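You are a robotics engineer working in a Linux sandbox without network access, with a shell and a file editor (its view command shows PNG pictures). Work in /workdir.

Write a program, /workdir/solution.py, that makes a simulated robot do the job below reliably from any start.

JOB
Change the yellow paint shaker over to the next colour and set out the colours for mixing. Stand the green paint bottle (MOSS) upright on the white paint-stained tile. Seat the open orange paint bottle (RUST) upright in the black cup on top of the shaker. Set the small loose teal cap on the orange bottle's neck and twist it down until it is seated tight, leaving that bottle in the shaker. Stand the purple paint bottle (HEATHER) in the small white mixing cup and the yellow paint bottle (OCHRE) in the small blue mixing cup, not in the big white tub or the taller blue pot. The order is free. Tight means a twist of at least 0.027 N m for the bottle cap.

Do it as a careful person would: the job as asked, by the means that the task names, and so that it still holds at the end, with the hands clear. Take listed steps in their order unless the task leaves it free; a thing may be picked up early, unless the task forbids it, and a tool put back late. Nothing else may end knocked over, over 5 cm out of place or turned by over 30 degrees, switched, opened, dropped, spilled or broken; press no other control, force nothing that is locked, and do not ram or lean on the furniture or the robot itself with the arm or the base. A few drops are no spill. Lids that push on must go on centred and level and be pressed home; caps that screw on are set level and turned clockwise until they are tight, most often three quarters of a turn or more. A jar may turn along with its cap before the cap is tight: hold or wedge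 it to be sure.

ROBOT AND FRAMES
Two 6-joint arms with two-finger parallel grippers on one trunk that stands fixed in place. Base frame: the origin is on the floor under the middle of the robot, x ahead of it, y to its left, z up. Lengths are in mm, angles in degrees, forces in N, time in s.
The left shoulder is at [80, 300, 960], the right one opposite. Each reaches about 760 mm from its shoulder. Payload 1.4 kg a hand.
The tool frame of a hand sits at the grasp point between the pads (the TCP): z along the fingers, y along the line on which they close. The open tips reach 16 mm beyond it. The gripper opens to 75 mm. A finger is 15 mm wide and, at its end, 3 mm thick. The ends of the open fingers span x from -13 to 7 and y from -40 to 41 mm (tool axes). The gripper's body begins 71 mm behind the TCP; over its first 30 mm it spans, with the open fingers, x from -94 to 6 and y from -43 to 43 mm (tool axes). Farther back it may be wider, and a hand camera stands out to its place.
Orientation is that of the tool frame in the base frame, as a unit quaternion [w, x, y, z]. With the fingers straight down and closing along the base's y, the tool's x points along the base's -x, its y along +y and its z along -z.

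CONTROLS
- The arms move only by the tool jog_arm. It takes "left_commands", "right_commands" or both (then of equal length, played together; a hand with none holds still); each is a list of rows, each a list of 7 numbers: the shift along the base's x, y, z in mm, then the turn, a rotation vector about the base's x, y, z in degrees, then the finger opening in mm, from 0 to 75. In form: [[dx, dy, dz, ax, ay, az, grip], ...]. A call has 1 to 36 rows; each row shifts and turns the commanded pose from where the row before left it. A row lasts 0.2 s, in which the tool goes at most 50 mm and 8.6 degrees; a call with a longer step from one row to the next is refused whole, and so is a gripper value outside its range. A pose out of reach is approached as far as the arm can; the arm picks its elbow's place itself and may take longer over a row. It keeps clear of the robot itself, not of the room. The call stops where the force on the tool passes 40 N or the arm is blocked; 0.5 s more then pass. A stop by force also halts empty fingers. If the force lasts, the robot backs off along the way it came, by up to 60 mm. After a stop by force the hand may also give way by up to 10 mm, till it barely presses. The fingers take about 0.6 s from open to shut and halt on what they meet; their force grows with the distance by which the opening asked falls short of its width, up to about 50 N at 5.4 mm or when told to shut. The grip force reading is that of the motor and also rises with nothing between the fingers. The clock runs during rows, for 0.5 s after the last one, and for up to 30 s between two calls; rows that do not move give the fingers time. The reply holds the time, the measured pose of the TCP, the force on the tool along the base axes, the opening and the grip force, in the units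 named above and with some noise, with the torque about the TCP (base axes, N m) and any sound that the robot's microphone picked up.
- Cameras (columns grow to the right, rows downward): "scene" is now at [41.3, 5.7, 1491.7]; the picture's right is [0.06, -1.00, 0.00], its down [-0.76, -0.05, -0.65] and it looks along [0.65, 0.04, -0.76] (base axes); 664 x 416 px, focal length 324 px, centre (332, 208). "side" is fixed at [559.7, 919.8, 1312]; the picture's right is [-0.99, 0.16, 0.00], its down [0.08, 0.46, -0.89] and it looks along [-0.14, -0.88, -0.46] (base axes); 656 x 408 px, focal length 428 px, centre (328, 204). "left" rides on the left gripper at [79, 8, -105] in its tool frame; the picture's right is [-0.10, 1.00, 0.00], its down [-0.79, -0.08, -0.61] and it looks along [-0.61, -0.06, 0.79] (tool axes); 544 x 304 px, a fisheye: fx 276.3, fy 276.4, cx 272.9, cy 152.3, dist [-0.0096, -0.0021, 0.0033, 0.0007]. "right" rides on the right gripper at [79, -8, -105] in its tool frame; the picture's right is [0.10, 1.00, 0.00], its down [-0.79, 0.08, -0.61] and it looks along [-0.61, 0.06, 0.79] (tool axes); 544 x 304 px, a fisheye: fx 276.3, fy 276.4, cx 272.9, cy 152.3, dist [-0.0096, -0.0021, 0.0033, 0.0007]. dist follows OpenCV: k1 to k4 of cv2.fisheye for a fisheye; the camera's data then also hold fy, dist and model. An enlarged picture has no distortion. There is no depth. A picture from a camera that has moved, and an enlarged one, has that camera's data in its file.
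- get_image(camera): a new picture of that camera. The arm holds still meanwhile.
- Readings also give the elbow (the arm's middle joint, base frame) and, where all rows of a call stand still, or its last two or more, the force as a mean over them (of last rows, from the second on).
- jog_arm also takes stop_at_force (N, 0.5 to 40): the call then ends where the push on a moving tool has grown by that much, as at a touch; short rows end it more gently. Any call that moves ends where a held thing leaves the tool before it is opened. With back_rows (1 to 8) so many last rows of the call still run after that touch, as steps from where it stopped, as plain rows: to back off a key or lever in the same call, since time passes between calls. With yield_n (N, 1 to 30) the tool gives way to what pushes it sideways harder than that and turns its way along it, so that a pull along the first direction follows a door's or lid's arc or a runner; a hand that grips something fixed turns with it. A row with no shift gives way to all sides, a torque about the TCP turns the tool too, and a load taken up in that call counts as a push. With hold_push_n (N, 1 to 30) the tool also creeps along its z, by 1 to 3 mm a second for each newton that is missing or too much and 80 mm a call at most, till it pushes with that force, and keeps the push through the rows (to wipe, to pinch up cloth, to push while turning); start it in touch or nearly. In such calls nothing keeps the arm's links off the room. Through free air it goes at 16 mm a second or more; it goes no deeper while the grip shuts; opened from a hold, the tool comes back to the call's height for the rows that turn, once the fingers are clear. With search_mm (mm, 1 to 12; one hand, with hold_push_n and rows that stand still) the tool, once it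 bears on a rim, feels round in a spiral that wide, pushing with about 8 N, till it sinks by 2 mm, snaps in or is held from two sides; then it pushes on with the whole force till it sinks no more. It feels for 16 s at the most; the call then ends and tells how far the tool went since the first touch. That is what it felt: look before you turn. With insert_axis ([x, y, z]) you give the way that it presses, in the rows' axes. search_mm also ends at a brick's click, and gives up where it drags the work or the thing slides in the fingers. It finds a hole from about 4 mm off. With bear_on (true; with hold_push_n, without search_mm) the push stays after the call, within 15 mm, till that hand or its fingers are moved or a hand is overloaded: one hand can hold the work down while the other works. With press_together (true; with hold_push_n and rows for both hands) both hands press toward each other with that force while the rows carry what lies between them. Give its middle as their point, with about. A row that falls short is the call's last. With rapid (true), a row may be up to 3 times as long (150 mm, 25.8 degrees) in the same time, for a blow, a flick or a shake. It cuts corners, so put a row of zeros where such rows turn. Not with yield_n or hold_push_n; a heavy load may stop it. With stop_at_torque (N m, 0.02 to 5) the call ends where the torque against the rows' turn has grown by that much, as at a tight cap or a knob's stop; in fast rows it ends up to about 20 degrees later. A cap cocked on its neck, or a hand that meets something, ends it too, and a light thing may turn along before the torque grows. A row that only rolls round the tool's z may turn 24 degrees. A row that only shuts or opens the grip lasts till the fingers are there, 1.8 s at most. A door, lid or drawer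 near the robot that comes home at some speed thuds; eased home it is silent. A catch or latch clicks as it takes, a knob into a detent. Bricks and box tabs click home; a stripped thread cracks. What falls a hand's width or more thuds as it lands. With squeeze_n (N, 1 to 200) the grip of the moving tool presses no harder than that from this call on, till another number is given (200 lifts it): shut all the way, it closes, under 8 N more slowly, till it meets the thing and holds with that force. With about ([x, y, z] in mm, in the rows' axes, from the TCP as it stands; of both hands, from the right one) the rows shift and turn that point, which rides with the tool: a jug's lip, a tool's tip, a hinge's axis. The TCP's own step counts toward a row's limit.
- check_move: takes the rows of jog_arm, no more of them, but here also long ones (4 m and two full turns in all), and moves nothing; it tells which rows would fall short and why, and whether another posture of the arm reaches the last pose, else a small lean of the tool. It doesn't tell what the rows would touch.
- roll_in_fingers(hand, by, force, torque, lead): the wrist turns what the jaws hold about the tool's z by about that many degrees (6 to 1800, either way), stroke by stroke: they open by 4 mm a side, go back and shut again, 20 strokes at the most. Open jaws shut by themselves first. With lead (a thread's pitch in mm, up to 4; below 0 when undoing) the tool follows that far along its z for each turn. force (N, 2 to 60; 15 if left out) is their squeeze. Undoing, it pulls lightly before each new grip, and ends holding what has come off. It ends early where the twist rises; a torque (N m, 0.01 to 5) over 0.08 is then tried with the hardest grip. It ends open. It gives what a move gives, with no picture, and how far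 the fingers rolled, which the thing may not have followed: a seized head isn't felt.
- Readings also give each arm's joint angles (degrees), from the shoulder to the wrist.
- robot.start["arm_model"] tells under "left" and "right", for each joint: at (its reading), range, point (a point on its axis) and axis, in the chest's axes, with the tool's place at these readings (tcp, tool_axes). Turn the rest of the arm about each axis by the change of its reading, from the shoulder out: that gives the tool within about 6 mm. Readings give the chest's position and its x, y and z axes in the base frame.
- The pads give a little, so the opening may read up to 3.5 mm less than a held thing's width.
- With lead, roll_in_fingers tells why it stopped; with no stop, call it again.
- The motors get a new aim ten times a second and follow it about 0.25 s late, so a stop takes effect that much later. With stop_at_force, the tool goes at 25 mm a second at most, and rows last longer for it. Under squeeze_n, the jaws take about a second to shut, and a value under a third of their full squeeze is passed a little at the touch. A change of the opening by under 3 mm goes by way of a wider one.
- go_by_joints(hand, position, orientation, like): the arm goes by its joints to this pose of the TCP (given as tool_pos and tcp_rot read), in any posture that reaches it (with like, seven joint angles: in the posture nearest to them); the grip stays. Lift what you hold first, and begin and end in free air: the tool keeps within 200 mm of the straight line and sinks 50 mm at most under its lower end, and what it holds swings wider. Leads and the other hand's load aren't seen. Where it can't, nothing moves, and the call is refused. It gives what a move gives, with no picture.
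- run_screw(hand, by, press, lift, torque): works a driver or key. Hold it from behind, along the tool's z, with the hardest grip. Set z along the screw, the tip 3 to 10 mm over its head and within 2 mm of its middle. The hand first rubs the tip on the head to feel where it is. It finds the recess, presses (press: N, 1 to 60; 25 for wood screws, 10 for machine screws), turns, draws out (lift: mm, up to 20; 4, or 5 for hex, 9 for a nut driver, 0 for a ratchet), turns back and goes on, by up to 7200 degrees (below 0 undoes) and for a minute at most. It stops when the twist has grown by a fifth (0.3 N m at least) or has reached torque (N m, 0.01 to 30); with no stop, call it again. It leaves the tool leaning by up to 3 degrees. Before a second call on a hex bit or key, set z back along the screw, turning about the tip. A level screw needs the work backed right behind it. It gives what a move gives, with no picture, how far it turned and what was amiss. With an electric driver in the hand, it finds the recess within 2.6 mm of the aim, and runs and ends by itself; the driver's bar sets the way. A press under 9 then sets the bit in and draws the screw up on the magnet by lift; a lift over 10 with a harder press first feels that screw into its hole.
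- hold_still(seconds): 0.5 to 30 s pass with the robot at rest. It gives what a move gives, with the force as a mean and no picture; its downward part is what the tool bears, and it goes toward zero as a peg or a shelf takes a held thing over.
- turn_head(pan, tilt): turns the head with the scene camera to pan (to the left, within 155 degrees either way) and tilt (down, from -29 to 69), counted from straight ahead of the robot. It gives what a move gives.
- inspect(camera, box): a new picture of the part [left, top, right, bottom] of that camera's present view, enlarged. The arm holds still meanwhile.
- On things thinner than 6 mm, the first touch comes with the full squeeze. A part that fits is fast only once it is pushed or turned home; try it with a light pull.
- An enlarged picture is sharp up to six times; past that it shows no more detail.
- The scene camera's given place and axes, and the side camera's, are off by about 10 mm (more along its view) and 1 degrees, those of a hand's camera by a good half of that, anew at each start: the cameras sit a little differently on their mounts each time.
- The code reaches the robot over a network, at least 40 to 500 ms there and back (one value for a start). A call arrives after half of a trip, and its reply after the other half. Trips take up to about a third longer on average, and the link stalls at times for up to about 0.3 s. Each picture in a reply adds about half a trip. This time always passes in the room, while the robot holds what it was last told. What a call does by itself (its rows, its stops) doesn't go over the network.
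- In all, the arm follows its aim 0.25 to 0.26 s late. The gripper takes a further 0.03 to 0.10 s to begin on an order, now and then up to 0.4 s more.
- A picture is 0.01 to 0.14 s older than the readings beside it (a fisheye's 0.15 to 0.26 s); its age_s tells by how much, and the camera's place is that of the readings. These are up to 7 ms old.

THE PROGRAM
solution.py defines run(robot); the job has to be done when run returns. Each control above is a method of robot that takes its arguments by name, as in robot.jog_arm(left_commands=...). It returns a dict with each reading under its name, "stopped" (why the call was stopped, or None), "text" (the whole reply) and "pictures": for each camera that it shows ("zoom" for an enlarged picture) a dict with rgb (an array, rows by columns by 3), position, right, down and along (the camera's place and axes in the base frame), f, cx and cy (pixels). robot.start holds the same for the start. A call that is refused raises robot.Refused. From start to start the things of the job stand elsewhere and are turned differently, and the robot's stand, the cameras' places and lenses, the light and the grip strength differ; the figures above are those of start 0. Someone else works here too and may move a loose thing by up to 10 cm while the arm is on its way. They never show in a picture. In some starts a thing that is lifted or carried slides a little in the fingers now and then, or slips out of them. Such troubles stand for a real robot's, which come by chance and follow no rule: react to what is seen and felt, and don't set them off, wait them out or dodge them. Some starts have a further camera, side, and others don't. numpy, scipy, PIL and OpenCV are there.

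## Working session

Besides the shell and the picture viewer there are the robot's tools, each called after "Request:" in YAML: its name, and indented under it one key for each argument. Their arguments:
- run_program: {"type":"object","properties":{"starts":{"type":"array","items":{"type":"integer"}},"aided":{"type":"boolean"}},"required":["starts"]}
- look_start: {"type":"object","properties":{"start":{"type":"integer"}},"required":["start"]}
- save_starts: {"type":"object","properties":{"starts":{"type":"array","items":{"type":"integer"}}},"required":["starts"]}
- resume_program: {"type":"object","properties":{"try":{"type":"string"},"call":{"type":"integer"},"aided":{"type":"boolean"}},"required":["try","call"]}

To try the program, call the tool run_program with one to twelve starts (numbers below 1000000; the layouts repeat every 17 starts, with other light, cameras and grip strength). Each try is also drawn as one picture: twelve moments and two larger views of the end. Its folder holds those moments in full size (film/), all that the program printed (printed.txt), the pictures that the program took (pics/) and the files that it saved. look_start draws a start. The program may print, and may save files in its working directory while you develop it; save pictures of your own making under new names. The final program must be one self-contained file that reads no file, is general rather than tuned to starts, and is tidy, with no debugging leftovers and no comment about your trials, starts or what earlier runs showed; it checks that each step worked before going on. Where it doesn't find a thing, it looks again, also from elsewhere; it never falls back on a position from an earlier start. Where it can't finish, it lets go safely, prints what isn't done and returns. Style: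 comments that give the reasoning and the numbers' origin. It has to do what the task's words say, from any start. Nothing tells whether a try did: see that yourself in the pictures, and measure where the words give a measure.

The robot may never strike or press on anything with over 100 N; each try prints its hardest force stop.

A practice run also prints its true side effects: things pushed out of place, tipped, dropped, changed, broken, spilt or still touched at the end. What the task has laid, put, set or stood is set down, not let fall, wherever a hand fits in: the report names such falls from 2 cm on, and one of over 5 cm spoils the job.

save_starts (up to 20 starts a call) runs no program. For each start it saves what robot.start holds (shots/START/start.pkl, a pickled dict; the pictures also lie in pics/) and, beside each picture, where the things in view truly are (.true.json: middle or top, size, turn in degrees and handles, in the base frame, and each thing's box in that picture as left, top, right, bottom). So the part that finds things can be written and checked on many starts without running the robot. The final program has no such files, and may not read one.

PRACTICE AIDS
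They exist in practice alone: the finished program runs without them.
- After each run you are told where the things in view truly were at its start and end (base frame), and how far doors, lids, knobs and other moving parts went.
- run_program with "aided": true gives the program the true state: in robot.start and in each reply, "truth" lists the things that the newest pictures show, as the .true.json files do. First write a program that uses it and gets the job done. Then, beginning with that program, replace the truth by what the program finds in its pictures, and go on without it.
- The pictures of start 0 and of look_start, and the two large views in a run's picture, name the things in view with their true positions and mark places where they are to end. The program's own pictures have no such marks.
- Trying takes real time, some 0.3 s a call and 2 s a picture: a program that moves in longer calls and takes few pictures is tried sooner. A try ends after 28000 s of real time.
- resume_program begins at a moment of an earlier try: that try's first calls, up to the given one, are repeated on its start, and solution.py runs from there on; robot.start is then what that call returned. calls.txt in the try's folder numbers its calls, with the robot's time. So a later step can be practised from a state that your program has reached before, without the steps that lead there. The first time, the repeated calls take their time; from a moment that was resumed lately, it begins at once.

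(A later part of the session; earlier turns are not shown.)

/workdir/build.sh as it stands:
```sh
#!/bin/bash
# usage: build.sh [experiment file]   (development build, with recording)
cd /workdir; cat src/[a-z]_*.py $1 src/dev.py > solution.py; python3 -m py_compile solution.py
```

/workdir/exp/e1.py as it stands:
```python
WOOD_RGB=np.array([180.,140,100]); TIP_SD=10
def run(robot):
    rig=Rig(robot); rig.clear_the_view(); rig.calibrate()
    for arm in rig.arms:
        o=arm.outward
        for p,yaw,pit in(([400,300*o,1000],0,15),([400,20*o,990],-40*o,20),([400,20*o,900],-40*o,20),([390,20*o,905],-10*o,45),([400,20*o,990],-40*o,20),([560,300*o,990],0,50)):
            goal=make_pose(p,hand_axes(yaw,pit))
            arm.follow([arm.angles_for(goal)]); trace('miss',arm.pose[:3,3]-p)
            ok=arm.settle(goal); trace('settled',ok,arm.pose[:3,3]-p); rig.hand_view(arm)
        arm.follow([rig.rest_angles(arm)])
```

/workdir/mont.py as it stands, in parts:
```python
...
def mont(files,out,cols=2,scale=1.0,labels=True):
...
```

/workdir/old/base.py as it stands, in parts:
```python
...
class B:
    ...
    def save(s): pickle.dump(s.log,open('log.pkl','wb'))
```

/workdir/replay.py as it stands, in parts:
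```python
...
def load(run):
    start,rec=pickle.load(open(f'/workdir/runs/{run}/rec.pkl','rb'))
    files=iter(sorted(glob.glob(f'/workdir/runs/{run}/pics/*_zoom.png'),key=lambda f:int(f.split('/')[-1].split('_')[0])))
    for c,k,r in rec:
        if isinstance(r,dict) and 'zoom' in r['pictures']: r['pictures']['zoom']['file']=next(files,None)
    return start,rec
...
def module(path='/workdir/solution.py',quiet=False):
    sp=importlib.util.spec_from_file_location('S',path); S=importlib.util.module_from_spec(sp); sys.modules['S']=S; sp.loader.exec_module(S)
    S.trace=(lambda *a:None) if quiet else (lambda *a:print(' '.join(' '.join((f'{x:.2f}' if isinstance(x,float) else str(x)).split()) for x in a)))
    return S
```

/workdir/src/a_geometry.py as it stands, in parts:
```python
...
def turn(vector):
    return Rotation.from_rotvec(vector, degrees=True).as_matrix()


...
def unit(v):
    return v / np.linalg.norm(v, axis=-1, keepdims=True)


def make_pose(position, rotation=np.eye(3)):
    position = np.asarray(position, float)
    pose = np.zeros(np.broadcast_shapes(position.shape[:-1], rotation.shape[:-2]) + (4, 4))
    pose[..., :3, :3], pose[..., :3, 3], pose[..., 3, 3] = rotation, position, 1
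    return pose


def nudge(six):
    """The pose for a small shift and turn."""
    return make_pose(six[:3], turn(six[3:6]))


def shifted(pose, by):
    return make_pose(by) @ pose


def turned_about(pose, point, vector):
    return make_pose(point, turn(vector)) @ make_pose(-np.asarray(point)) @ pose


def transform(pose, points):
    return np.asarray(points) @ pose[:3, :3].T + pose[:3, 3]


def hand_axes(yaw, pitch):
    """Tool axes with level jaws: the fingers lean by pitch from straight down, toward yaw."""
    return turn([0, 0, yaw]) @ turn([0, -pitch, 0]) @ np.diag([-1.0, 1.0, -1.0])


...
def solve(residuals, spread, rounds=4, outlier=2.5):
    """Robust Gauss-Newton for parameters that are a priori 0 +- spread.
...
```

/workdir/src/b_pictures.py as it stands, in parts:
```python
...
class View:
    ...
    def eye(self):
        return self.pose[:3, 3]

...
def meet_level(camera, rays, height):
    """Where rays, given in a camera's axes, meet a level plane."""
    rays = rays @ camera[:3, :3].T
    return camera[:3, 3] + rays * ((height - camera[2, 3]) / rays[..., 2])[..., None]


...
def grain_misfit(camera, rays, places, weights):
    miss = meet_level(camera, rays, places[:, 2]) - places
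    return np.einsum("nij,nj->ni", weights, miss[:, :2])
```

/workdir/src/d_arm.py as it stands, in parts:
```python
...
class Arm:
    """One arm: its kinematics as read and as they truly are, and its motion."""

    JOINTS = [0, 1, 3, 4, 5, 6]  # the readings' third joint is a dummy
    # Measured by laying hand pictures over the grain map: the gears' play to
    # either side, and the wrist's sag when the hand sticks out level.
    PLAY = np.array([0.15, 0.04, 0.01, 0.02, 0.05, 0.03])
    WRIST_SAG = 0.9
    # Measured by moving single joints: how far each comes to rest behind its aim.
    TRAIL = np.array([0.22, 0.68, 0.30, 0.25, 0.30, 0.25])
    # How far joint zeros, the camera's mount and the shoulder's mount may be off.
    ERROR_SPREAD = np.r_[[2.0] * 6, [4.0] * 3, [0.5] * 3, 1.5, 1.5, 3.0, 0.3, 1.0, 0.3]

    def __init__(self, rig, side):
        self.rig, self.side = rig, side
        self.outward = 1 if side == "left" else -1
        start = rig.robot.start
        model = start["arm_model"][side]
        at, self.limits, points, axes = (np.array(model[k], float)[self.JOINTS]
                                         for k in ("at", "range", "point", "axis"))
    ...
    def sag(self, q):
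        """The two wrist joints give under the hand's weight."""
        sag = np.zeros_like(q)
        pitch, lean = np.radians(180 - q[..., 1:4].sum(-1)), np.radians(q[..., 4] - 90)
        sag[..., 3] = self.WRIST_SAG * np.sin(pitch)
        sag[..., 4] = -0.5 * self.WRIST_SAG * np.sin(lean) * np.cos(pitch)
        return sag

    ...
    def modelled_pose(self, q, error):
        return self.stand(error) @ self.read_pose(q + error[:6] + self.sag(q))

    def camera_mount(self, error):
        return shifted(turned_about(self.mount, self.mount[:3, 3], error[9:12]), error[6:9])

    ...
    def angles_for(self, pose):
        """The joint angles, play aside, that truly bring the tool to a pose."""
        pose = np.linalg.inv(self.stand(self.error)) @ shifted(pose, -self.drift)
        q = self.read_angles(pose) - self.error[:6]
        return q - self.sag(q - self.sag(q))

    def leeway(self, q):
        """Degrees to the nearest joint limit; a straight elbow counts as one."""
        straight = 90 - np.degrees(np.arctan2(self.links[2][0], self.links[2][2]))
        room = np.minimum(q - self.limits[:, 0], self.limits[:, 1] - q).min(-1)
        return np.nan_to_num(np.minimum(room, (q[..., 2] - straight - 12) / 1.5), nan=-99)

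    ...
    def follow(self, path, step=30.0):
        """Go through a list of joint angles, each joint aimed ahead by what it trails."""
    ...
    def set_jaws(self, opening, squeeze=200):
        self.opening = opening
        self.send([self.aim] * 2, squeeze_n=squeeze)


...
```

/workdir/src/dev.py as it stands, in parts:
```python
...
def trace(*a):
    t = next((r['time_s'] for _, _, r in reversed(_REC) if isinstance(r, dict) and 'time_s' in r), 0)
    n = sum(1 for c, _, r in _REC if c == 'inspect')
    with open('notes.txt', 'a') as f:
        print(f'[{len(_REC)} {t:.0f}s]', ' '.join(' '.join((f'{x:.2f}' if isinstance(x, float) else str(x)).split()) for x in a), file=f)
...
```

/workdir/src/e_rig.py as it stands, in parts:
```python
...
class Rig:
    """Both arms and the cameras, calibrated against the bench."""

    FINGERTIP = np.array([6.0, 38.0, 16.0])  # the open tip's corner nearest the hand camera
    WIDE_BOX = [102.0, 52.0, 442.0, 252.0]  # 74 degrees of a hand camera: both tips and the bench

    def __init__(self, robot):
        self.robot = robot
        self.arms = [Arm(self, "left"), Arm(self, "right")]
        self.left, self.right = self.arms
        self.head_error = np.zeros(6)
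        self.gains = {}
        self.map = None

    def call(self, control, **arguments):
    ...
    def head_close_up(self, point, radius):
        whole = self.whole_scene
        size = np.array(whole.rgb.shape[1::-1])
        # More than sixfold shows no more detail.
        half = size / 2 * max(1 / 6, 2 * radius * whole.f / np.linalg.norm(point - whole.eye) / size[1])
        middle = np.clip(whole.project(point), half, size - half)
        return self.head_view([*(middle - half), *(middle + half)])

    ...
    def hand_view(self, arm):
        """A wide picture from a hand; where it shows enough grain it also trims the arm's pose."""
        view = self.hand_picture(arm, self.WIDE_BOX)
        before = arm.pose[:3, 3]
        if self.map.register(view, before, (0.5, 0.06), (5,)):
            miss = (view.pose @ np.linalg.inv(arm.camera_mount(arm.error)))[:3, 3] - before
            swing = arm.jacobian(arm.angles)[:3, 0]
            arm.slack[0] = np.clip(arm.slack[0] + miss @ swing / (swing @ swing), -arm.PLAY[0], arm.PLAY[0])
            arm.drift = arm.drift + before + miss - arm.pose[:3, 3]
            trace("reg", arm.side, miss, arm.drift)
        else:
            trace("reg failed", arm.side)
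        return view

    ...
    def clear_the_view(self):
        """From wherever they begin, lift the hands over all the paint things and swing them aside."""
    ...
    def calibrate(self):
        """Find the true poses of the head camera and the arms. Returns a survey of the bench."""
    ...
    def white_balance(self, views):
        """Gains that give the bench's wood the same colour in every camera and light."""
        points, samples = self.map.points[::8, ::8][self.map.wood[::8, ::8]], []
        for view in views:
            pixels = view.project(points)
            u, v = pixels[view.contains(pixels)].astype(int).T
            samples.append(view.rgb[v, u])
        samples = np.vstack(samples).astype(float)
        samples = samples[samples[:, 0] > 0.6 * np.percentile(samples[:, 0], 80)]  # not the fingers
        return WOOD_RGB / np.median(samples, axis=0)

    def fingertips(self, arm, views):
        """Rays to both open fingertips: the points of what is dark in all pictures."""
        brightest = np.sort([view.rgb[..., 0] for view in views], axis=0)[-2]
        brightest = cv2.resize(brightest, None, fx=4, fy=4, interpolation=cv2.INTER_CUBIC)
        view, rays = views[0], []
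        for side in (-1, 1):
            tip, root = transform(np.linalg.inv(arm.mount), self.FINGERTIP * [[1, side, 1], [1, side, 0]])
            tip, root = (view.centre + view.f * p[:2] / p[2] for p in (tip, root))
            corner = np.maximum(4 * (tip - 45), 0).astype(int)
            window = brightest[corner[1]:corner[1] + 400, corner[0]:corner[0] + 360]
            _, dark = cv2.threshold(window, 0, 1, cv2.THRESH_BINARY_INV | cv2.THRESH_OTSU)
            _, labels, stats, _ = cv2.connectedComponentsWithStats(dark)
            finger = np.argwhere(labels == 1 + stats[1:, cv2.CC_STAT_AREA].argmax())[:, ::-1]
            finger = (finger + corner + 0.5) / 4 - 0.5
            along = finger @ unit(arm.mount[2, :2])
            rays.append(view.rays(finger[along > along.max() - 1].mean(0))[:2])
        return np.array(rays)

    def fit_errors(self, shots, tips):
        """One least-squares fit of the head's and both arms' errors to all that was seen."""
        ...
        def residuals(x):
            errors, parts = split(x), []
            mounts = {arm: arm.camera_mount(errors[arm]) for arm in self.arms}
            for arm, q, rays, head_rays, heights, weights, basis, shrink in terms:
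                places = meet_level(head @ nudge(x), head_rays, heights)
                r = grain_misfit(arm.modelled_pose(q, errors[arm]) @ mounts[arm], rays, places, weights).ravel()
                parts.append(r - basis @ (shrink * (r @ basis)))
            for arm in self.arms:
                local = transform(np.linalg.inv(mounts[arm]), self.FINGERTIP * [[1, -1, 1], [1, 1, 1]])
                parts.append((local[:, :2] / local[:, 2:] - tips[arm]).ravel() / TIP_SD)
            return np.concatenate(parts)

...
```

```bash
cd /workdir && cat > t_joint.py <<'EOF'
import replay,pickle,numpy as np,sys,types
S=replay.module(quiet=True); from S import *
D=pickle.load(open(sys.argv[1],'rb'))
G=np.zeros(16); Gsd=np.r_[[5.]*8,0.01,[1.]*7]
def sag(self,q):
    sag=np.zeros_like(q)
    pitch,lean=np.radians(180-q[...,1:4].sum(-1)),np.radians(q[...,4]-90)
    sag[...,3]=(0.9+G[9])*np.sin(pitch)
    sag[...,4]=(-0.45+G[10])*np.sin(lean)*np.cos(pitch)
    sag[...,1]=G[11]*np.sin(np.radians(q[...,1]))+G[14]*np.sin(pitch)
    sag[...,2]=G[12]*np.cos(np.radians(q[...,1]+q[...,2]-90))+G[15]*np.sin(pitch)
    sag[...,5]=G[13]*np.sin(pitch)*np.sin(np.radians(q[...,5]))
    return sag
S.Arm.sag=sag
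def prep(d):
    rig=S.Rig(types.SimpleNamespace(start=d['start'])); head=d['head']; terms=[]
    for side,q,camera,(rays,places,weights) in d['shots']:
        rays,places,weights=rays[::3],places[::3],weights[::3]*1.7
        misfit = grain_misfit(camera, rays, places, weights).ravel()
        common = np.array([grain_misfit(camera @ nudge(step), rays, places, weights).ravel() - misfit for step in np.diag([0.3] * 3 + [0.05] * 3)]).T
        basis, sizes, vt = np.linalg.svd(common, full_matrices=False)
        terms.append((getattr(rig,side),q,rays,transform(np.linalg.inv(head),places),places[:,2],weights,basis/np.sqrt(1+sizes**2)))
    def res(x):
        errors=dict(zip(rig.arms,x[6:].reshape(2,-1))); parts=[]
        mounts={a:a.camera_mount(errors[a]) for a in rig.arms}
        for arm,q,rays,hr,h,w,B in terms:
            places=meet_level(head@nudge(x),hr,h)
            parts.append(grain_misfit(arm.modelled_pose(q,errors[arm])@mounts[arm],rays,places,w).ravel()@B)
        for k,arm in enumerate(rig.arms):
            T=np.array([[6,-38,16.],[6,38,16]]); T[:,:2]+=G[4*k:4*k+4].reshape(2,2); T[:,2]+=G[8]
            local=transform(np.linalg.inv(mounts[arm]),T)
            parts.append((local[:,:2]/local[:,2:]-d['tips'][arm.side]).ravel()/0.002)
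        return np.concatenate(parts)
    return res
F={s:prep(d) for s,d in D.items()}
sp=np.r_[10,10,20,1,1,1,Arm.ERROR_SPREAD,Arm.ERROR_SPREAD]; X={s:np.zeros(42) for s in D}
for it in range(4):
    n=len(D); rows=[];rs=[]
    for k,(s,f) in enumerate(F.items()):
        r=f(X[s]); J=np.zeros((len(r),len(G)+42*n))
        for i in range(42): J[:,len(G)+42*k+i]=(f(X[s]+1e-4*sp*np.eye(42)[i])-r)/1e-4
        for i in range(len(G)):
            G[i]+=1e-4*Gsd[i]; J[:,i]=(f(X[s])-r)/1e-4; G[i]-=1e-4*Gsd[i]
        rows.append(J); rs.append(r)
    J=np.vstack(rows); r=np.concatenate(rs); y=np.r_[G/Gsd,np.concatenate([X[s]/sp for s in D])]
    w=1/(1+(r/max(3,3*np.median(abs(r))))**2)
    N=(J.T*w)@J+np.eye(len(y)); y-=np.linalg.solve(N,(J.T*w)@r+y)
    G[:]=y[:len(G)]*Gsd
    for k,s in enumerate(D): X[s]=y[len(G)+42*k:][:42]*sp
    print(it,r.std())
print('G',G); print('sd',np.sqrt(np.diag(np.linalg.inv(N)))[:len(G)]*Gsd)
for s in D:
    print(s,'head',X[s][:6],'rms',F[s](X[s]).std().round(2),'tips',F[s](X[s])[-8:]); print('  ',X[s][6:24]); print('  ',X[s][24:])
A=np.array([X[s][6:].reshape(2,-1) for s in D]).reshape(-1,18); print('mean',A.mean(0)); print('sd  ',A.std(0))
EOF
time python3 t_joint.py cal006.pkl
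```

```text
0 36.222958386918364
1 4.880251826792448
2 1.0643853754752008
3 1.0505234687960536
G [-0.61 -1.67 -0.51  1.56 -0.21 -1.28 -0.48  1.65 -0.   -0.43 -0.2   0.22  0.23 -0.07 -0.14  0.31]
sd [0.37 0.25 0.37 0.24 0.36 0.24 0.36 0.26 0.01 0.06 0.07 0.04 0.09 0.06 0.08 0.13]
1 head [ -7.05  -4.19 -12.    -0.44  -1.03  -0.79] rms 0.96 tips [ 0.75  0.44  1.24 -1.17  1.03  0.64  0.14 -0.34]
   [-1.68  0.77 -0.11  1.86 -1.08 -1.85 10.71  6.2  -3.94 -0.26 -0.34  0.4   0.41 -0.39 -1.06  0.24 -0.98  0.04]
   [ 1.85  0.99 -0.33 -1.93  1.51  0.1  -8.86  5.77  2.48  0.49 -0.19  0.1  -0.44  0.23  1.05  0.1  -1.12  0.04]
3 head [-3.76 -3.53 18.72  0.13 -0.89 -1.83] rms 1.17 tips [ 0.72  0.48  0.75 -0.38  0.56  0.57  1.03 -0.29]
   [-2.58  0.95  0.03  1.26 -1.85  4.07 -2.05 -4.54 -6.92  0.76 -0.03  0.35  0.58  2.1  -0.7   0.22 -1.18  0.06]
   [  1.62   0.12  -0.04  -3.55  -0.96  -1.49   1.11  -2.75 -10.33  -0.36   0.24   0.48  -0.71  -2.19   1.49  -0.14  -0.58   0.04]
5 head [ -2.71 -10.41   1.42  -0.    -0.53  -0.59] rms 0.87 tips [-0.14 -0.25 -1.16  0.49 -0.69 -0.56 -0.75  0.52]
   [-2.22  0.47  0.17  3.39 -2.28  1.58 -6.62 -4.5   8.68 -0.58 -0.18 -0.44  0.49  2.49 -3.02  0.3  -0.82  0.05]
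   [ 3.18  0.56 -0.7  -0.5   4.29  5.45 -0.47 -9.07 -7.74  0.47 -0.67  0.32 -0.68 -2.55  0.17  0.31 -0.45  0.07]
9 head [ -5.32 -16.25   2.76  -1.18   0.41   1.66] rms 1.29 tips [-0.2  -0.3  -0.32  0.63  0.26  0.28 -0.3  -0.04]
   [ 0.29  1.15 -0.29 -2.48  0.31 -1.13  1.39 -0.94 -5.7   0.3  -0.31  0.21 -0.54  1.03  0.33 -0.03 -1.3  -0.01]
   [-0.72  0.75 -0.19 -1.38 -1.63  1.42  5.35  0.98 -7.75  0.04  0.03 -0.08  0.25 -1.15 -0.86 -0.2  -1.15 -0.02]
14 head [  6.67  10.7  -12.43   0.42  -0.56  -0.23] rms 1.01 tips [-0.57 -0.33 -0.09 -0.13 -0.4  -0.89  0.11  0.32]
   [ 0.2   0.95  0.1   2.23  0.22 -0.72  1.26  0.34  8.26  0.02  0.44 -0.23  0.3   0.58 -0.93 -0.07 -1.15 -0.01]
   [-0.45  0.91  0.24  2.1  -1.71 -2.4  -4.91 -0.21 12.92 -0.09 -0.04  0.24 -0.07 -0.43 -0.96  0.01 -1.33 -0.01]
16 head [-2.29 -3.    0.66  0.38  1.12  1.56] rms 0.98 tips [-0.39  0.02 -0.23  0.26 -0.71 -0.09 -0.21 -0.21]
   [ 1.87  0.95 -0.69 -3.23 -0.07  1.62  5.04 -3.69 -0.51 -0.   -0.16 -0.25 -0.6   2.37  0.13  0.25 -1.13 -0.04]
   [-2.09  0.78 -0.22  1.22 -0.79  3.34  7.69 -5.31  0.09  0.22 -0.08 -0.31  0.54 -2.43 -0.98 -0.18 -1.08 -0.05]
mean [-0.06  0.78 -0.17 -0.08 -0.34  0.83  0.8  -1.48 -0.87  0.09 -0.11  0.07 -0.04 -0.03 -0.45  0.07 -1.02  0.01]
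sd   [1.81 0.27 0.29 2.28 1.74 2.41 5.6  4.28 7.25 0.37 0.27 0.3  0.5  1.74 1.13 0.18 0.26 0.04]
real	0m5.189s
user	0m5.755s
sys	0m0.040s
```

```bash
cd /workdir && python3 - <<'EOF'
s=open('src/d_arm.py').read()
s=s.replace("WRIST_SAG = 0.9","WRIST_SAG = 0.6").replace("-0.5 * self.WRIST_SAG","-self.WRIST_SAG")
s=s.replace("""    # How far joint zeros, the camera's mount and the shoulder's mount may be off.
    ERROR_SPREAD = np.r_[[2.0] * 6, [4.0] * 3, [0.5] * 3, 1.5, 1.5, 3.0, 0.3, 1.0, 0.3]""","""    # How far the six joint zeros, the camera's mount and the shoulder's mount may be off.
    ERROR_SPREAD = np.r_[2, 1, 0.4, 2.5, 2.5, 2.5, 6, 6, 8, 0.5, 0.5, 0.5, 1, 1.5, 2, 0.3, 1, 0.1]""")
open('src/d_arm.py','w').write(s)
s=open('src/e_rig.py').read()
s=s.replace("[6.0, 38.0, 16.0]","[5.5, 39.5, 16.0]").replace("/ TIP_SD)","/ 0.0015)")
s=s.replace("""            tip, root = transform(np.linalg.inv(arm.mount), self.FINGERTIP * [[1, side, 1], [1, side, 0]])
            tip, root = (view.centre + view.f * p[:2] / p[2] for p in (tip, root))
            corner = np.maximum(4 * (tip - 45), 0).astype(int)
            window = brightest[corner[1]:corner[1] + 400, corner[0]:corner[0] + 360]""","""            tip = transform(np.linalg.inv(arm.mount), self.FINGERTIP * [1, side, 1])
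            corner = (4 * (view.centre + view.f * tip[:2] / tip[2] - 70)).astype(int)
            window = brightest[corner[1]:corner[1] + 600, corner[0]:corner[0] + 560]""")
open('src/e_rig.py','w').write(s)
EOF
./build.sh exp/e1.py; cat > t_pred.py <<'EOF'
import replay,pickle,numpy as np,sys,types
S=replay.module(quiet=True); from S import *
D=pickle.load(open(sys.argv[1],'rb'))
for s,d in D.items():
    rig=S.Rig(types.SimpleNamespace(start=d['start'])); rig.map=types.SimpleNamespace(camera=d['head'])
    shots=[(getattr(rig,a),q,p,m) for a,q,p,m in d['shots']]
    rig.fit_errors(shots[:d['n0']] if len(sys.argv)<3 else shots,{getattr(rig,a):t for a,t in d['tips'].items()})
    print(s,rig.head_error)
    o=[]
    for arm,q,p,(rays,places,w) in shots[d['n0']:]:
        places=meet_level(d['head']@nudge(rig.head_error),transform(np.linalg.inv(d['head']),places),places[:,2])
        P=arm.modelled_pose(q,arm.error); M=arm.camera_mount(arm.error)
        x,sd=solve(lambda x:grain_misfit(shifted(turned_about(P,P[:3,3],x[3:]),x[:3])@M,rays,places,w).ravel(),[5,5,5,1,1,1],6)
        o.append(x)
    print(np.array(o).T)
EOF
python3 t_pred.py cal006.pkl
```

```text
1 [ -8.06  -2.67 -11.49  -0.37  -0.94  -0.78]
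[[ 0.55  0.    0.41  0.69  0.05  0.24  0.21 -0.24 -0.58  0.2   0.4  -0.06]
 [ 0.16 -0.15 -0.19 -1.19 -0.7   0.32  1.06  0.33  0.92 -0.08  0.23 -0.04]
 [ 1.15  0.06 -0.33  0.39  0.3   0.6   0.15  0.06  0.01  0.37  0.48 -0.16]
 [ 0.01  0.01  0.12 -0.05 -0.04  0.02 -0.   -0.01 -0.03  0.07  0.01  0.05]
 [-0.1   0.   -0.03 -0.   -0.06 -0.04 -0.05 -0.   -0.04 -0.03 -0.    0.01]
 [ 0.01 -0.    0.   -0.05 -0.04  0.05  0.17  0.05  0.17 -0.05 -0.02 -0.04]]
3 [-2.78 -2.33 19.09  0.16 -0.72 -1.51]
[[ 0.01  0.1   0.19  0.36 -0.01 -0.12  0.34  0.52  0.4  -0.18  0.3   0.09]
 [-0.19  0.24 -0.4  -0.23  0.03  0.31 -0.33  0.66  0.76  0.53  0.29 -0.38]
 [ 0.59  0.01  0.44  0.38  0.18  0.42  0.48  0.44  1.5   1.74  0.44  0.23]
 [ 0.    0.02  0.   -0.1   0.04 -0.02 -0.07  0.1   0.01  0.09  0.11 -0.04]
 [-0.03  0.05 -0.05  0.    0.01 -0.07 -0.08 -0.01 -0.31 -0.05 -0.08 -0.07]
 [-0.01 -0.01 -0.08 -0.02 -0.06  0.01 -0.04 -0.08 -0.1  -0.18 -0.03 -0.1 ]]
5 [-3.12 -8.73  2.65  0.04 -0.46 -0.51]
[[ 0.34 -0.09 -0.29 -0.14 -0.38 -0.27  0.58 -0.31  0.22  0.63  0.12  0.11]
 [ 0.29 -0.04 -0.31  0.01  0.01 -0.29  0.09  0.41  0.62  1.7   0.01 -0.6 ]
 [ 0.75 -0.7  -0.14 -0.17 -1.01  0.65  0.67 -0.56 -0.05  0.53 -0.41  0.96]
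 [ 0.01  0.02 -0.   -0.06  0.06 -0.1   0.04 -0.03  0.    0.05 -0.05 -0.09]
 [-0.07  0.04  0.04  0.06  0.08 -0.06 -0.05  0.05  0.04 -0.04 -0.    0.07]
 [ 0.05 -0.08 -0.12 -0.05 -0.05 -0.05  0.02  0.04  0.03  0.03 -0.03 -0.23]]
9 [ -6.63 -12.93   4.38  -0.98   0.21   1.25]
[[ 0.18 -0.61 -0.29  0.54 -0.46  0.84  0.17  0.31  0.86  0.03  0.96]
 [-1.23 -0.72 -1.03 -0.85 -0.5  -0.24 -0.54 -0.27  0.17 -0.11  0.48]
 [ 0.69  0.32  0.81  1.51  0.35  0.77  0.02  0.55  0.66  0.24  0.69]
 [ 0.18  0.02 -0.04 -0.14 -0.05  0.08 -0.02  0.01  0.18 -0.01  0.04]
 [-0.17 -0.04 -0.01 -0.12 -0.05 -0.19 -0.05 -0.08 -0.12 -0.12 -0.23]
 [-0.02 -0.1   0.    0.03  0.    0.08 -0.09 -0.11 -0.09 -0.05 -0.17]]
14 [  6.3   10.86 -11.64   0.4   -0.56  -0.26]
[[ 0.61  0.16  0.08  0.44  0.57 -0.08  0.05  0.12  0.19  0.56  0.17 -0.55]
 [-0.05 -0.56 -1.12  0.09  0.06 -0.01 -0.15 -0.27 -0.12  0.99 -0.05  0.19]
 [ 0.63 -0.3  -0.26  0.37 -0.44  0.26  0.37  0.2   0.47  0.84  0.04 -0.28]
 [-0.01  0.02  0.   -0.12 -0.   -0.08 -0.05 -0.04 -0.03  0.17 -0.07 -0.01]
 [-0.13 -0.03 -0.03 -0.03 -0.01 -0.03 -0.02 -0.    0.06 -0.07 -0.05  0.06]
 [ 0.05 -0.04 -0.13 -0.    0.02 -0.05 -0.07 -0.08 -0.06  0.02 -0.05 -0.1 ]]
16 [-2.86 -2.96  1.76  0.31  0.99  1.36]
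[[ 0.82  0.17 -0.22  1.13  0.26  0.17  0.4   0.64  0.68  0.26  0.29 -0.32]
 [-0.09 -0.11 -1.7  -0.78  0.17  0.06 -0.41 -0.31  0.03  0.55 -0.11  0.19]
 [ 0.76 -0.13 -0.17  1.24 -0.25  0.59  0.52  0.21  0.74  0.72  0.26  0.67]
 [ 0.05 -0.01  0.02 -0.14 -0.02 -0.01 -0.01  0.05  0.07  0.09  0.01 -0.04]
 [-0.   -0.02 -0.02 -0.09 -0.01  0.   -0.05  0.04 -0.04 -0.06  0.01  0.03]
 [-0.1  -0.   -0.22  0.07  0.05  0.   -0.07 -0.08 -0.06 -0.03 -0.03 -0.2 ]]
```

```bash
cd /workdir && python3 - <<'EOF'
s=open('src/e_rig.py').read()
s=s.replace("return WOOD_RGB / np.median","return self.WOOD_RGB / np.median")
s=s.replace("""both tips and the bench
""","""both tips and the bench
    WOOD_RGB = np.array([180.0, 140.0, 100.0])  # the bench in neutral light
""")
s=s.replace("(0.5, 0.06), (5,))","(0.6, 0.08), (8, 3))")
open('src/e_rig.py','w').write(s)
EOF
cat > exp/e2.py <<'EOF'
def run(robot):
    import pickle
    rig=Rig(robot); rig.clear_the_view(); rig.calibrate()
    out=[]; rng=np.random.default_rng(0)
    arm=rig.left; eye=rig.whole_scene.eye
    cands=[]
    for _ in range(6000):
        R=hand_axes(rng.uniform(-180,100),rng.uniform(-20,150))@turn([0,0,rng.uniform(-120,120)])
        mid=np.array([rng.uniform(330,400),rng.uniform(-100,0),1100.])
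        P=make_pose(mid-R@[0,0,-70],R); q=arm.angles_for(P)
        if arm.leeway(q)>3: cands.append((q,unit(R.T@(eye-mid))))
    chosen=[max(cands,key=lambda c:abs(c[1][1])),max(cands,key=lambda c:abs(c[1][0]))]
    while len(chosen)<22:
        chosen.append(min(cands,key=lambda c:max(abs(c[1]@d[1]) for d in chosen)+0.1*abs(c[1][2])))
    q=arm.angles_for(make_pose([380,100,1050],hand_axes(-30,40))); arm.follow([q]); order=[]
    while chosen:
        chosen.sort(key=lambda c:np.abs(c[0]-q).sum()); q=chosen.pop(0)[0]; order.append(q)
    for q in order:
        try: arm.follow([q],40)
        except Setback as e: trace(e); continue
        for g in ((75,20) if arm.opening==75 else (20,75)):
            arm.set_jaws(g)
            v=rig.head_close_up(transform(arm.pose,[0,0,-70]),150); out.append((v.rgb,v.f,v.centre,v.pose,arm.pose,arm.gap,arm.angles))
    pickle.dump(out,open('hull.pkl','wb'))
    trace(arm.limits,arm.links)
EOF
./build.sh exp/e2.py
```

```text
(no output)
```

Request:
run_program:
  starts: [0]

```text
start 0: the program ran to its end; ended at 202 s after 158 calls; force stops 0; side effects: none; picture: runs/007_start0/film.png
truly, at the start (base frame, mm): paint bottle middle [520.0, 150.0, 900.0], turned -90.0 degrees; palette tile middle [538.0, 426.0, 803.0], turned -11.0 degrees; paint bottle middle [512.0, 240.0, 834.0], turned -106.0 degrees; paint shaker cup top [520.0, 150.0, 866.0], turned -90.0 degrees; paint bottle middle [480.0, -400.0, 834.0], turned -90.0 degrees; mixing cup middle [633.0, -426.0, 821.0], turned 66.0 degrees; paint bottle middle [480.0, -260.0, 834.0], turned -90.0 degrees; mixing cup middle [648.0, -121.0, 821.0], turned 20.0 degrees; bottle cap middle [480.0, -260.0, 863.0], turned -90.0 degrees;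 bottle cap middle [460.0, 250.0, 811.0], turned -90.0 degrees; bottle cap middle [520.0, 150.0, 929.0], turned -90.0 degrees; shaker cup middle [520.0, 150.0, 865.0], slid to -0.0 (shut 0.0, open 4.0); paint shaker middle [520.0, 150.0, 828.0], turned -90.0 degrees; bottle cap middle [480.0, -400.0, 863.0], turned -90.0 degrees
truly, at the end (base frame, mm): paint bottle middle [520.0, 150.0, 900.0], turned -90.0 degrees; palette tile middle [538.0, 426.0, 803.0], turned -11.0 degrees; paint bottle middle [512.0, 240.0, 834.0], turned -106.0 degrees; paint shaker cup top [520.0, 150.0, 866.0], turned -90.0 degrees; paint bottle middle [480.0, -400.0, 834.0], turned -90.0 degrees; mixing cup middle [633.0, -426.0, 821.0], turned 66.0 degrees; paint bottle middle [480.0, -260.0, 834.0], turned -90.0 degrees; mixing cup middle [648.0, -121.0, 821.0], turned 20.0 degrees; bottle cap middle [480.0, -260.0, 863.0], turned -90.0 degrees; bottle cap middle [520.0, 150.0, 929.0], turned -90.0 degrees; shaker cup middle [520.0, 150.0, 865.0], slid to -0.0 (shut 0.0, open 4.0); bottle cap middle [480.0, -400.0, 863.0], turned -90.0 degrees; paint shaker middle [520.0, 150.0, 828.0], turned -90.0 degrees; bottle cap middle [460.0, 250.0, 811.0], turned -90.0 degrees
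truly, parts that move: shaker cup slides from 0 (shut) to 4 (open) mm: -0 at the start, -0 to -0 on the way, -0 at the end
```

```bash
cd /workdir && cat runs/007_start0/notes.txt; cat > t_hull.py <<'EOF'
import pickle,numpy as np,cv2,mont
H=pickle.load(open('runs/007_start0/hull.pkl','rb')); ims=[]
for rgb,f,c,cam,P,gap,q in H:
    if gap>50: continue
    im=(255*(rgb[...,::-1]/255)**0.6).astype(np.uint8).copy(); T=np.linalg.inv(cam)@P
    pr=lambda p:tuple(np.round(c+f*(T@[*p,1])[:2]/(T@[*p,1])[2]).astype(int))
    for k,col in enumerate([(0,0,255),(0,255,0),(255,0,0)]): cv2.line(im,pr([0,0,0]),pr(30*np.eye(3)[k]),col,1)
    ims.append(im[:,124:540])
mont.mont(ims,'v/a.png',6,0.7)
EOF
python3 t_hull.py
```

```text
[30 43s] calibration shots left 8
[47 74s] calibration shots right 8
[47 74s] calibrated left [-1.31 -0.05 0.58 2.05 -1.18 3.06 -1.2 -1.55 -0.12 0.29 0.18 -0.27 1.22 2.4 -4.3 -0.01 -0.57 0. ]
[47 74s] calibrated right [ 1.24 0.21 0.93 -1.5 0.59 3.77 0.41 1.64 -2.25 0.6 0.26 -0.66 -1.16 -2.44 -1.93 0.16 -1.1 0. ]
[47 74s] head [-1.43 9.92 9.99 -0.12 0.3 -0.41] rms 0.86 tips [ 2.51 0.87 -0.87 -0.56 -0.74 -0.21 -0.48 0.21]
[158 202s] [[-148. 173.] [ -88. 118.] [ 2. 175.] [ -88. 88.] [ 2. 178.] [-118. 118.]] [array([20. , -0.01, 40.9 ]), array([ 0.02, 0. , 264.04]), array([245.01, -0.08, 59.99]), array([ -0.04, 0.1 , -74.06]), array([0., 0., 0.]), array([ 43.93, -0.04, 166.27])]
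```

View /workdir/v/a.png

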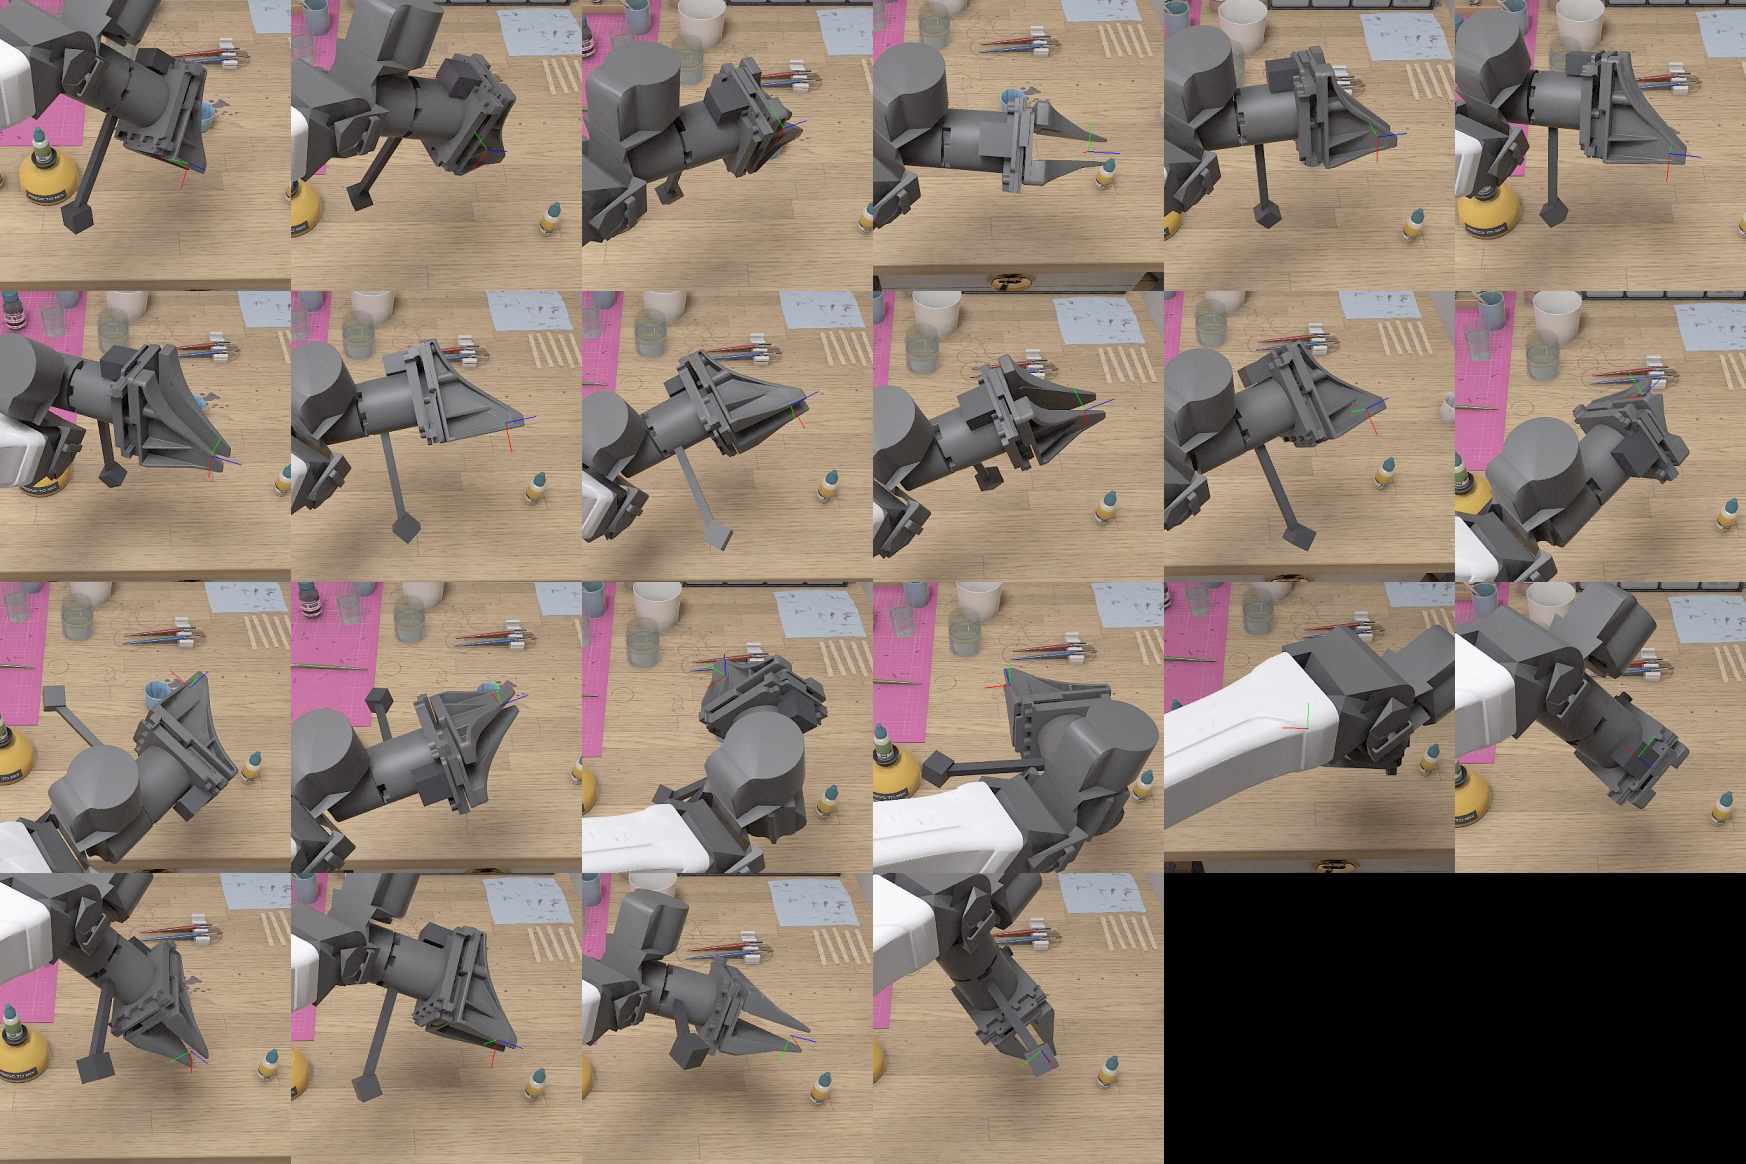

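```bash
cd /workdir && python3 -c "import matplotlib; print(matplotlib.__version__)"; cat > t_hull2.py <<'EOF'
import pickle,numpy as np,cv2,mont
H=pickle.load(open('runs/007_start0/hull.pkl','rb'))
xs,ys,zs=np.arange(-115,115,1.5),np.arange(-90,90,1.5),np.arange(-150,24,1.5)
Pts=np.stack(np.meshgrid(xs,ys,zs,indexing='ij'),-1).astype(np.float32)
ims=[]
for G in (20,75):
    votes=np.zeros(Pts.shape[:3],int)
    for rgb,f,c,cam,P,gap,q in H:
        if abs(gap-G)>10: continue
        a=cv2.GaussianBlur(rgb,(0,0),0.7).astype(float); bg=((a[...,0]-a[...,2])>0.17*a[...,0])&(a[...,0]>85)
        T=(np.linalg.inv(cam)@P).astype(np.float32); L=Pts@T[:3,:3].T+T[:3,3]; u=np.round(c+f*L[...,:2]/L[...,2:]).astype(int)
        ok=(u[...,0]>=0)&(u[...,0]<664)&(u[...,1]>=0)&(u[...,1]<416)
        votes+=ok&bg[u[...,1].clip(0,415),u[...,0].clip(0,663)]
    V=votes<2; np.save(f'v/hull{G}.npy',V)
    def show(M,a,b,name):
        im=cv2.resize(cv2.applyColorMap((M.T*3).clip(0,255).astype(np.uint8),cv2.COLORMAP_JET)*(M.T>0)[...,None].astype(np.uint8),None,fx=6,fy=6,interpolation=0)
        for t in range(-150,120,10):
            u=int((t-a[0])*4+3); v=int((t-b[0])*4+3)
            cv2.line(im,(u,0),(u,2000),(110,)*3,1); cv2.line(im,(0,v),(2000,v),(110,)*3,1)
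            cv2.putText(im,str(t),(u-12,10),0,0.35,(255,)*3); cv2.putText(im,str(t),(0,v+3),0,0.35,(255,)*3)
        ims.append(im)
    show((V*np.abs(ys)[None,:,None]).max(1),xs,zs,'xz'); show(V.sum(0)*1.5,ys,zs,'yz')
    for z in range(16,-150,-8):
        s=V[:,:,np.argmin(abs(zs-z))]&(xs<20)[:,None]
        if s.any(): print(G,z,'x',xs[s.any(1)][[0,-1]],'y',ys[s.any(0)][[0,-1]])
mont.mont(ims,'v/a.png',2,1)
EOF
python3 t_hull2.py
```

```text
20 8 x [-13.    6.5] y [-15.  18.]
20 0 x [-20.5   6.5] y [-16.5  21. ]
20 -8 x [-26.5   6.5] y [-19.5  24. ]
20 -16 x [-37.    6.5] y [-21.   28.5]
20 -24 x [-46.    6.5] y [-24.  33.]
20 -32 x [-55.    6.5] y [-28.5  37.5]
20 -40 x [-76.    6.5] y [-33.   37.5]
20 -48 x [-86.5   6.5] y [-37.5  39. ]
20 -56 x [-94.    6.5] y [-39.  39.]
20 -64 x [-95.5   8. ] y [-37.5  37.5]
20 -72 x [-95.5   8. ] y [-42.   43.5]
20 -80 x [-94.    6.5] y [-42.   43.5]
20 -88 x [-92.5 -11.5] y [-34.5  37.5]
20 -96 x [-94.  -14.5] y [-28.5  30. ]
20 -104 x [-92.5 -16. ] y [-28.5  30. ]
20 -112 x [-71.5 -16. ] y [-28.5  31.5]
20 -120 x [-71.5  18.5] y [-28.5  30. ]
20 -128 x [-71.5 -13. ] y [-28.5  28.5]
20 -136 x [-71.5 -16. ] y [-28.5  28.5]
20 -144 x [-73. -16.] y [-28.5  28.5]
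75 8 x [-11.5   5. ] y [-42.   43.5]
75 0 x [-19.    6.5] y [-43.5  46.5]
75 -8 x [-26.5   6.5] y [-45.  48.]
75 -16 x [-34.    6.5] y [-49.5  52.5]
75 -24 x [-44.5   6.5] y [-52.5  57. ]
75 -32 x [-53.5   6.5] y [-55.5  61.5]
75 -40 x [-67.    6.5] y [-60.   64.5]
75 -48 x [-83.5   6.5] y [-63.   64.5]
75 -56 x [-94.    6.5] y [-66.   64.5]
75 -64 x [-95.5   8. ] y [-64.5  64.5]
75 -72 x [-97.   8.] y [-60.  57.]
75 -80 x [-94.   5.] y [-51.  54.]
75 -88 x [-94.  -11.5] y [-34.5  37.5]
75 -96 x [-94.  -14.5] y [-28.5  30. ]
75 -104 x [-92.5 -16. ] y [-28.5  30. ]
75 -112 x [-71.5 -16. ] y [-28.5  31.5]
75 -120 x [-71.5  18.5] y [-28.5  30. ]
75 -128 x [-71.5 -13. ] y [-27.   28.5]
75 -136 x [-71.5 -16. ] y [-28.5  28.5]
75 -144 x [-73. -16.] y [-28.5  28.5]Traceback (most recent call last):
  File "<string>", line 1, in <module>
    import matplotlib; print(matplotlib.__version__)
    ^^^^^^^^^^^^^^^^^
ModuleNotFoundError: No module named 'matplotlib'
```

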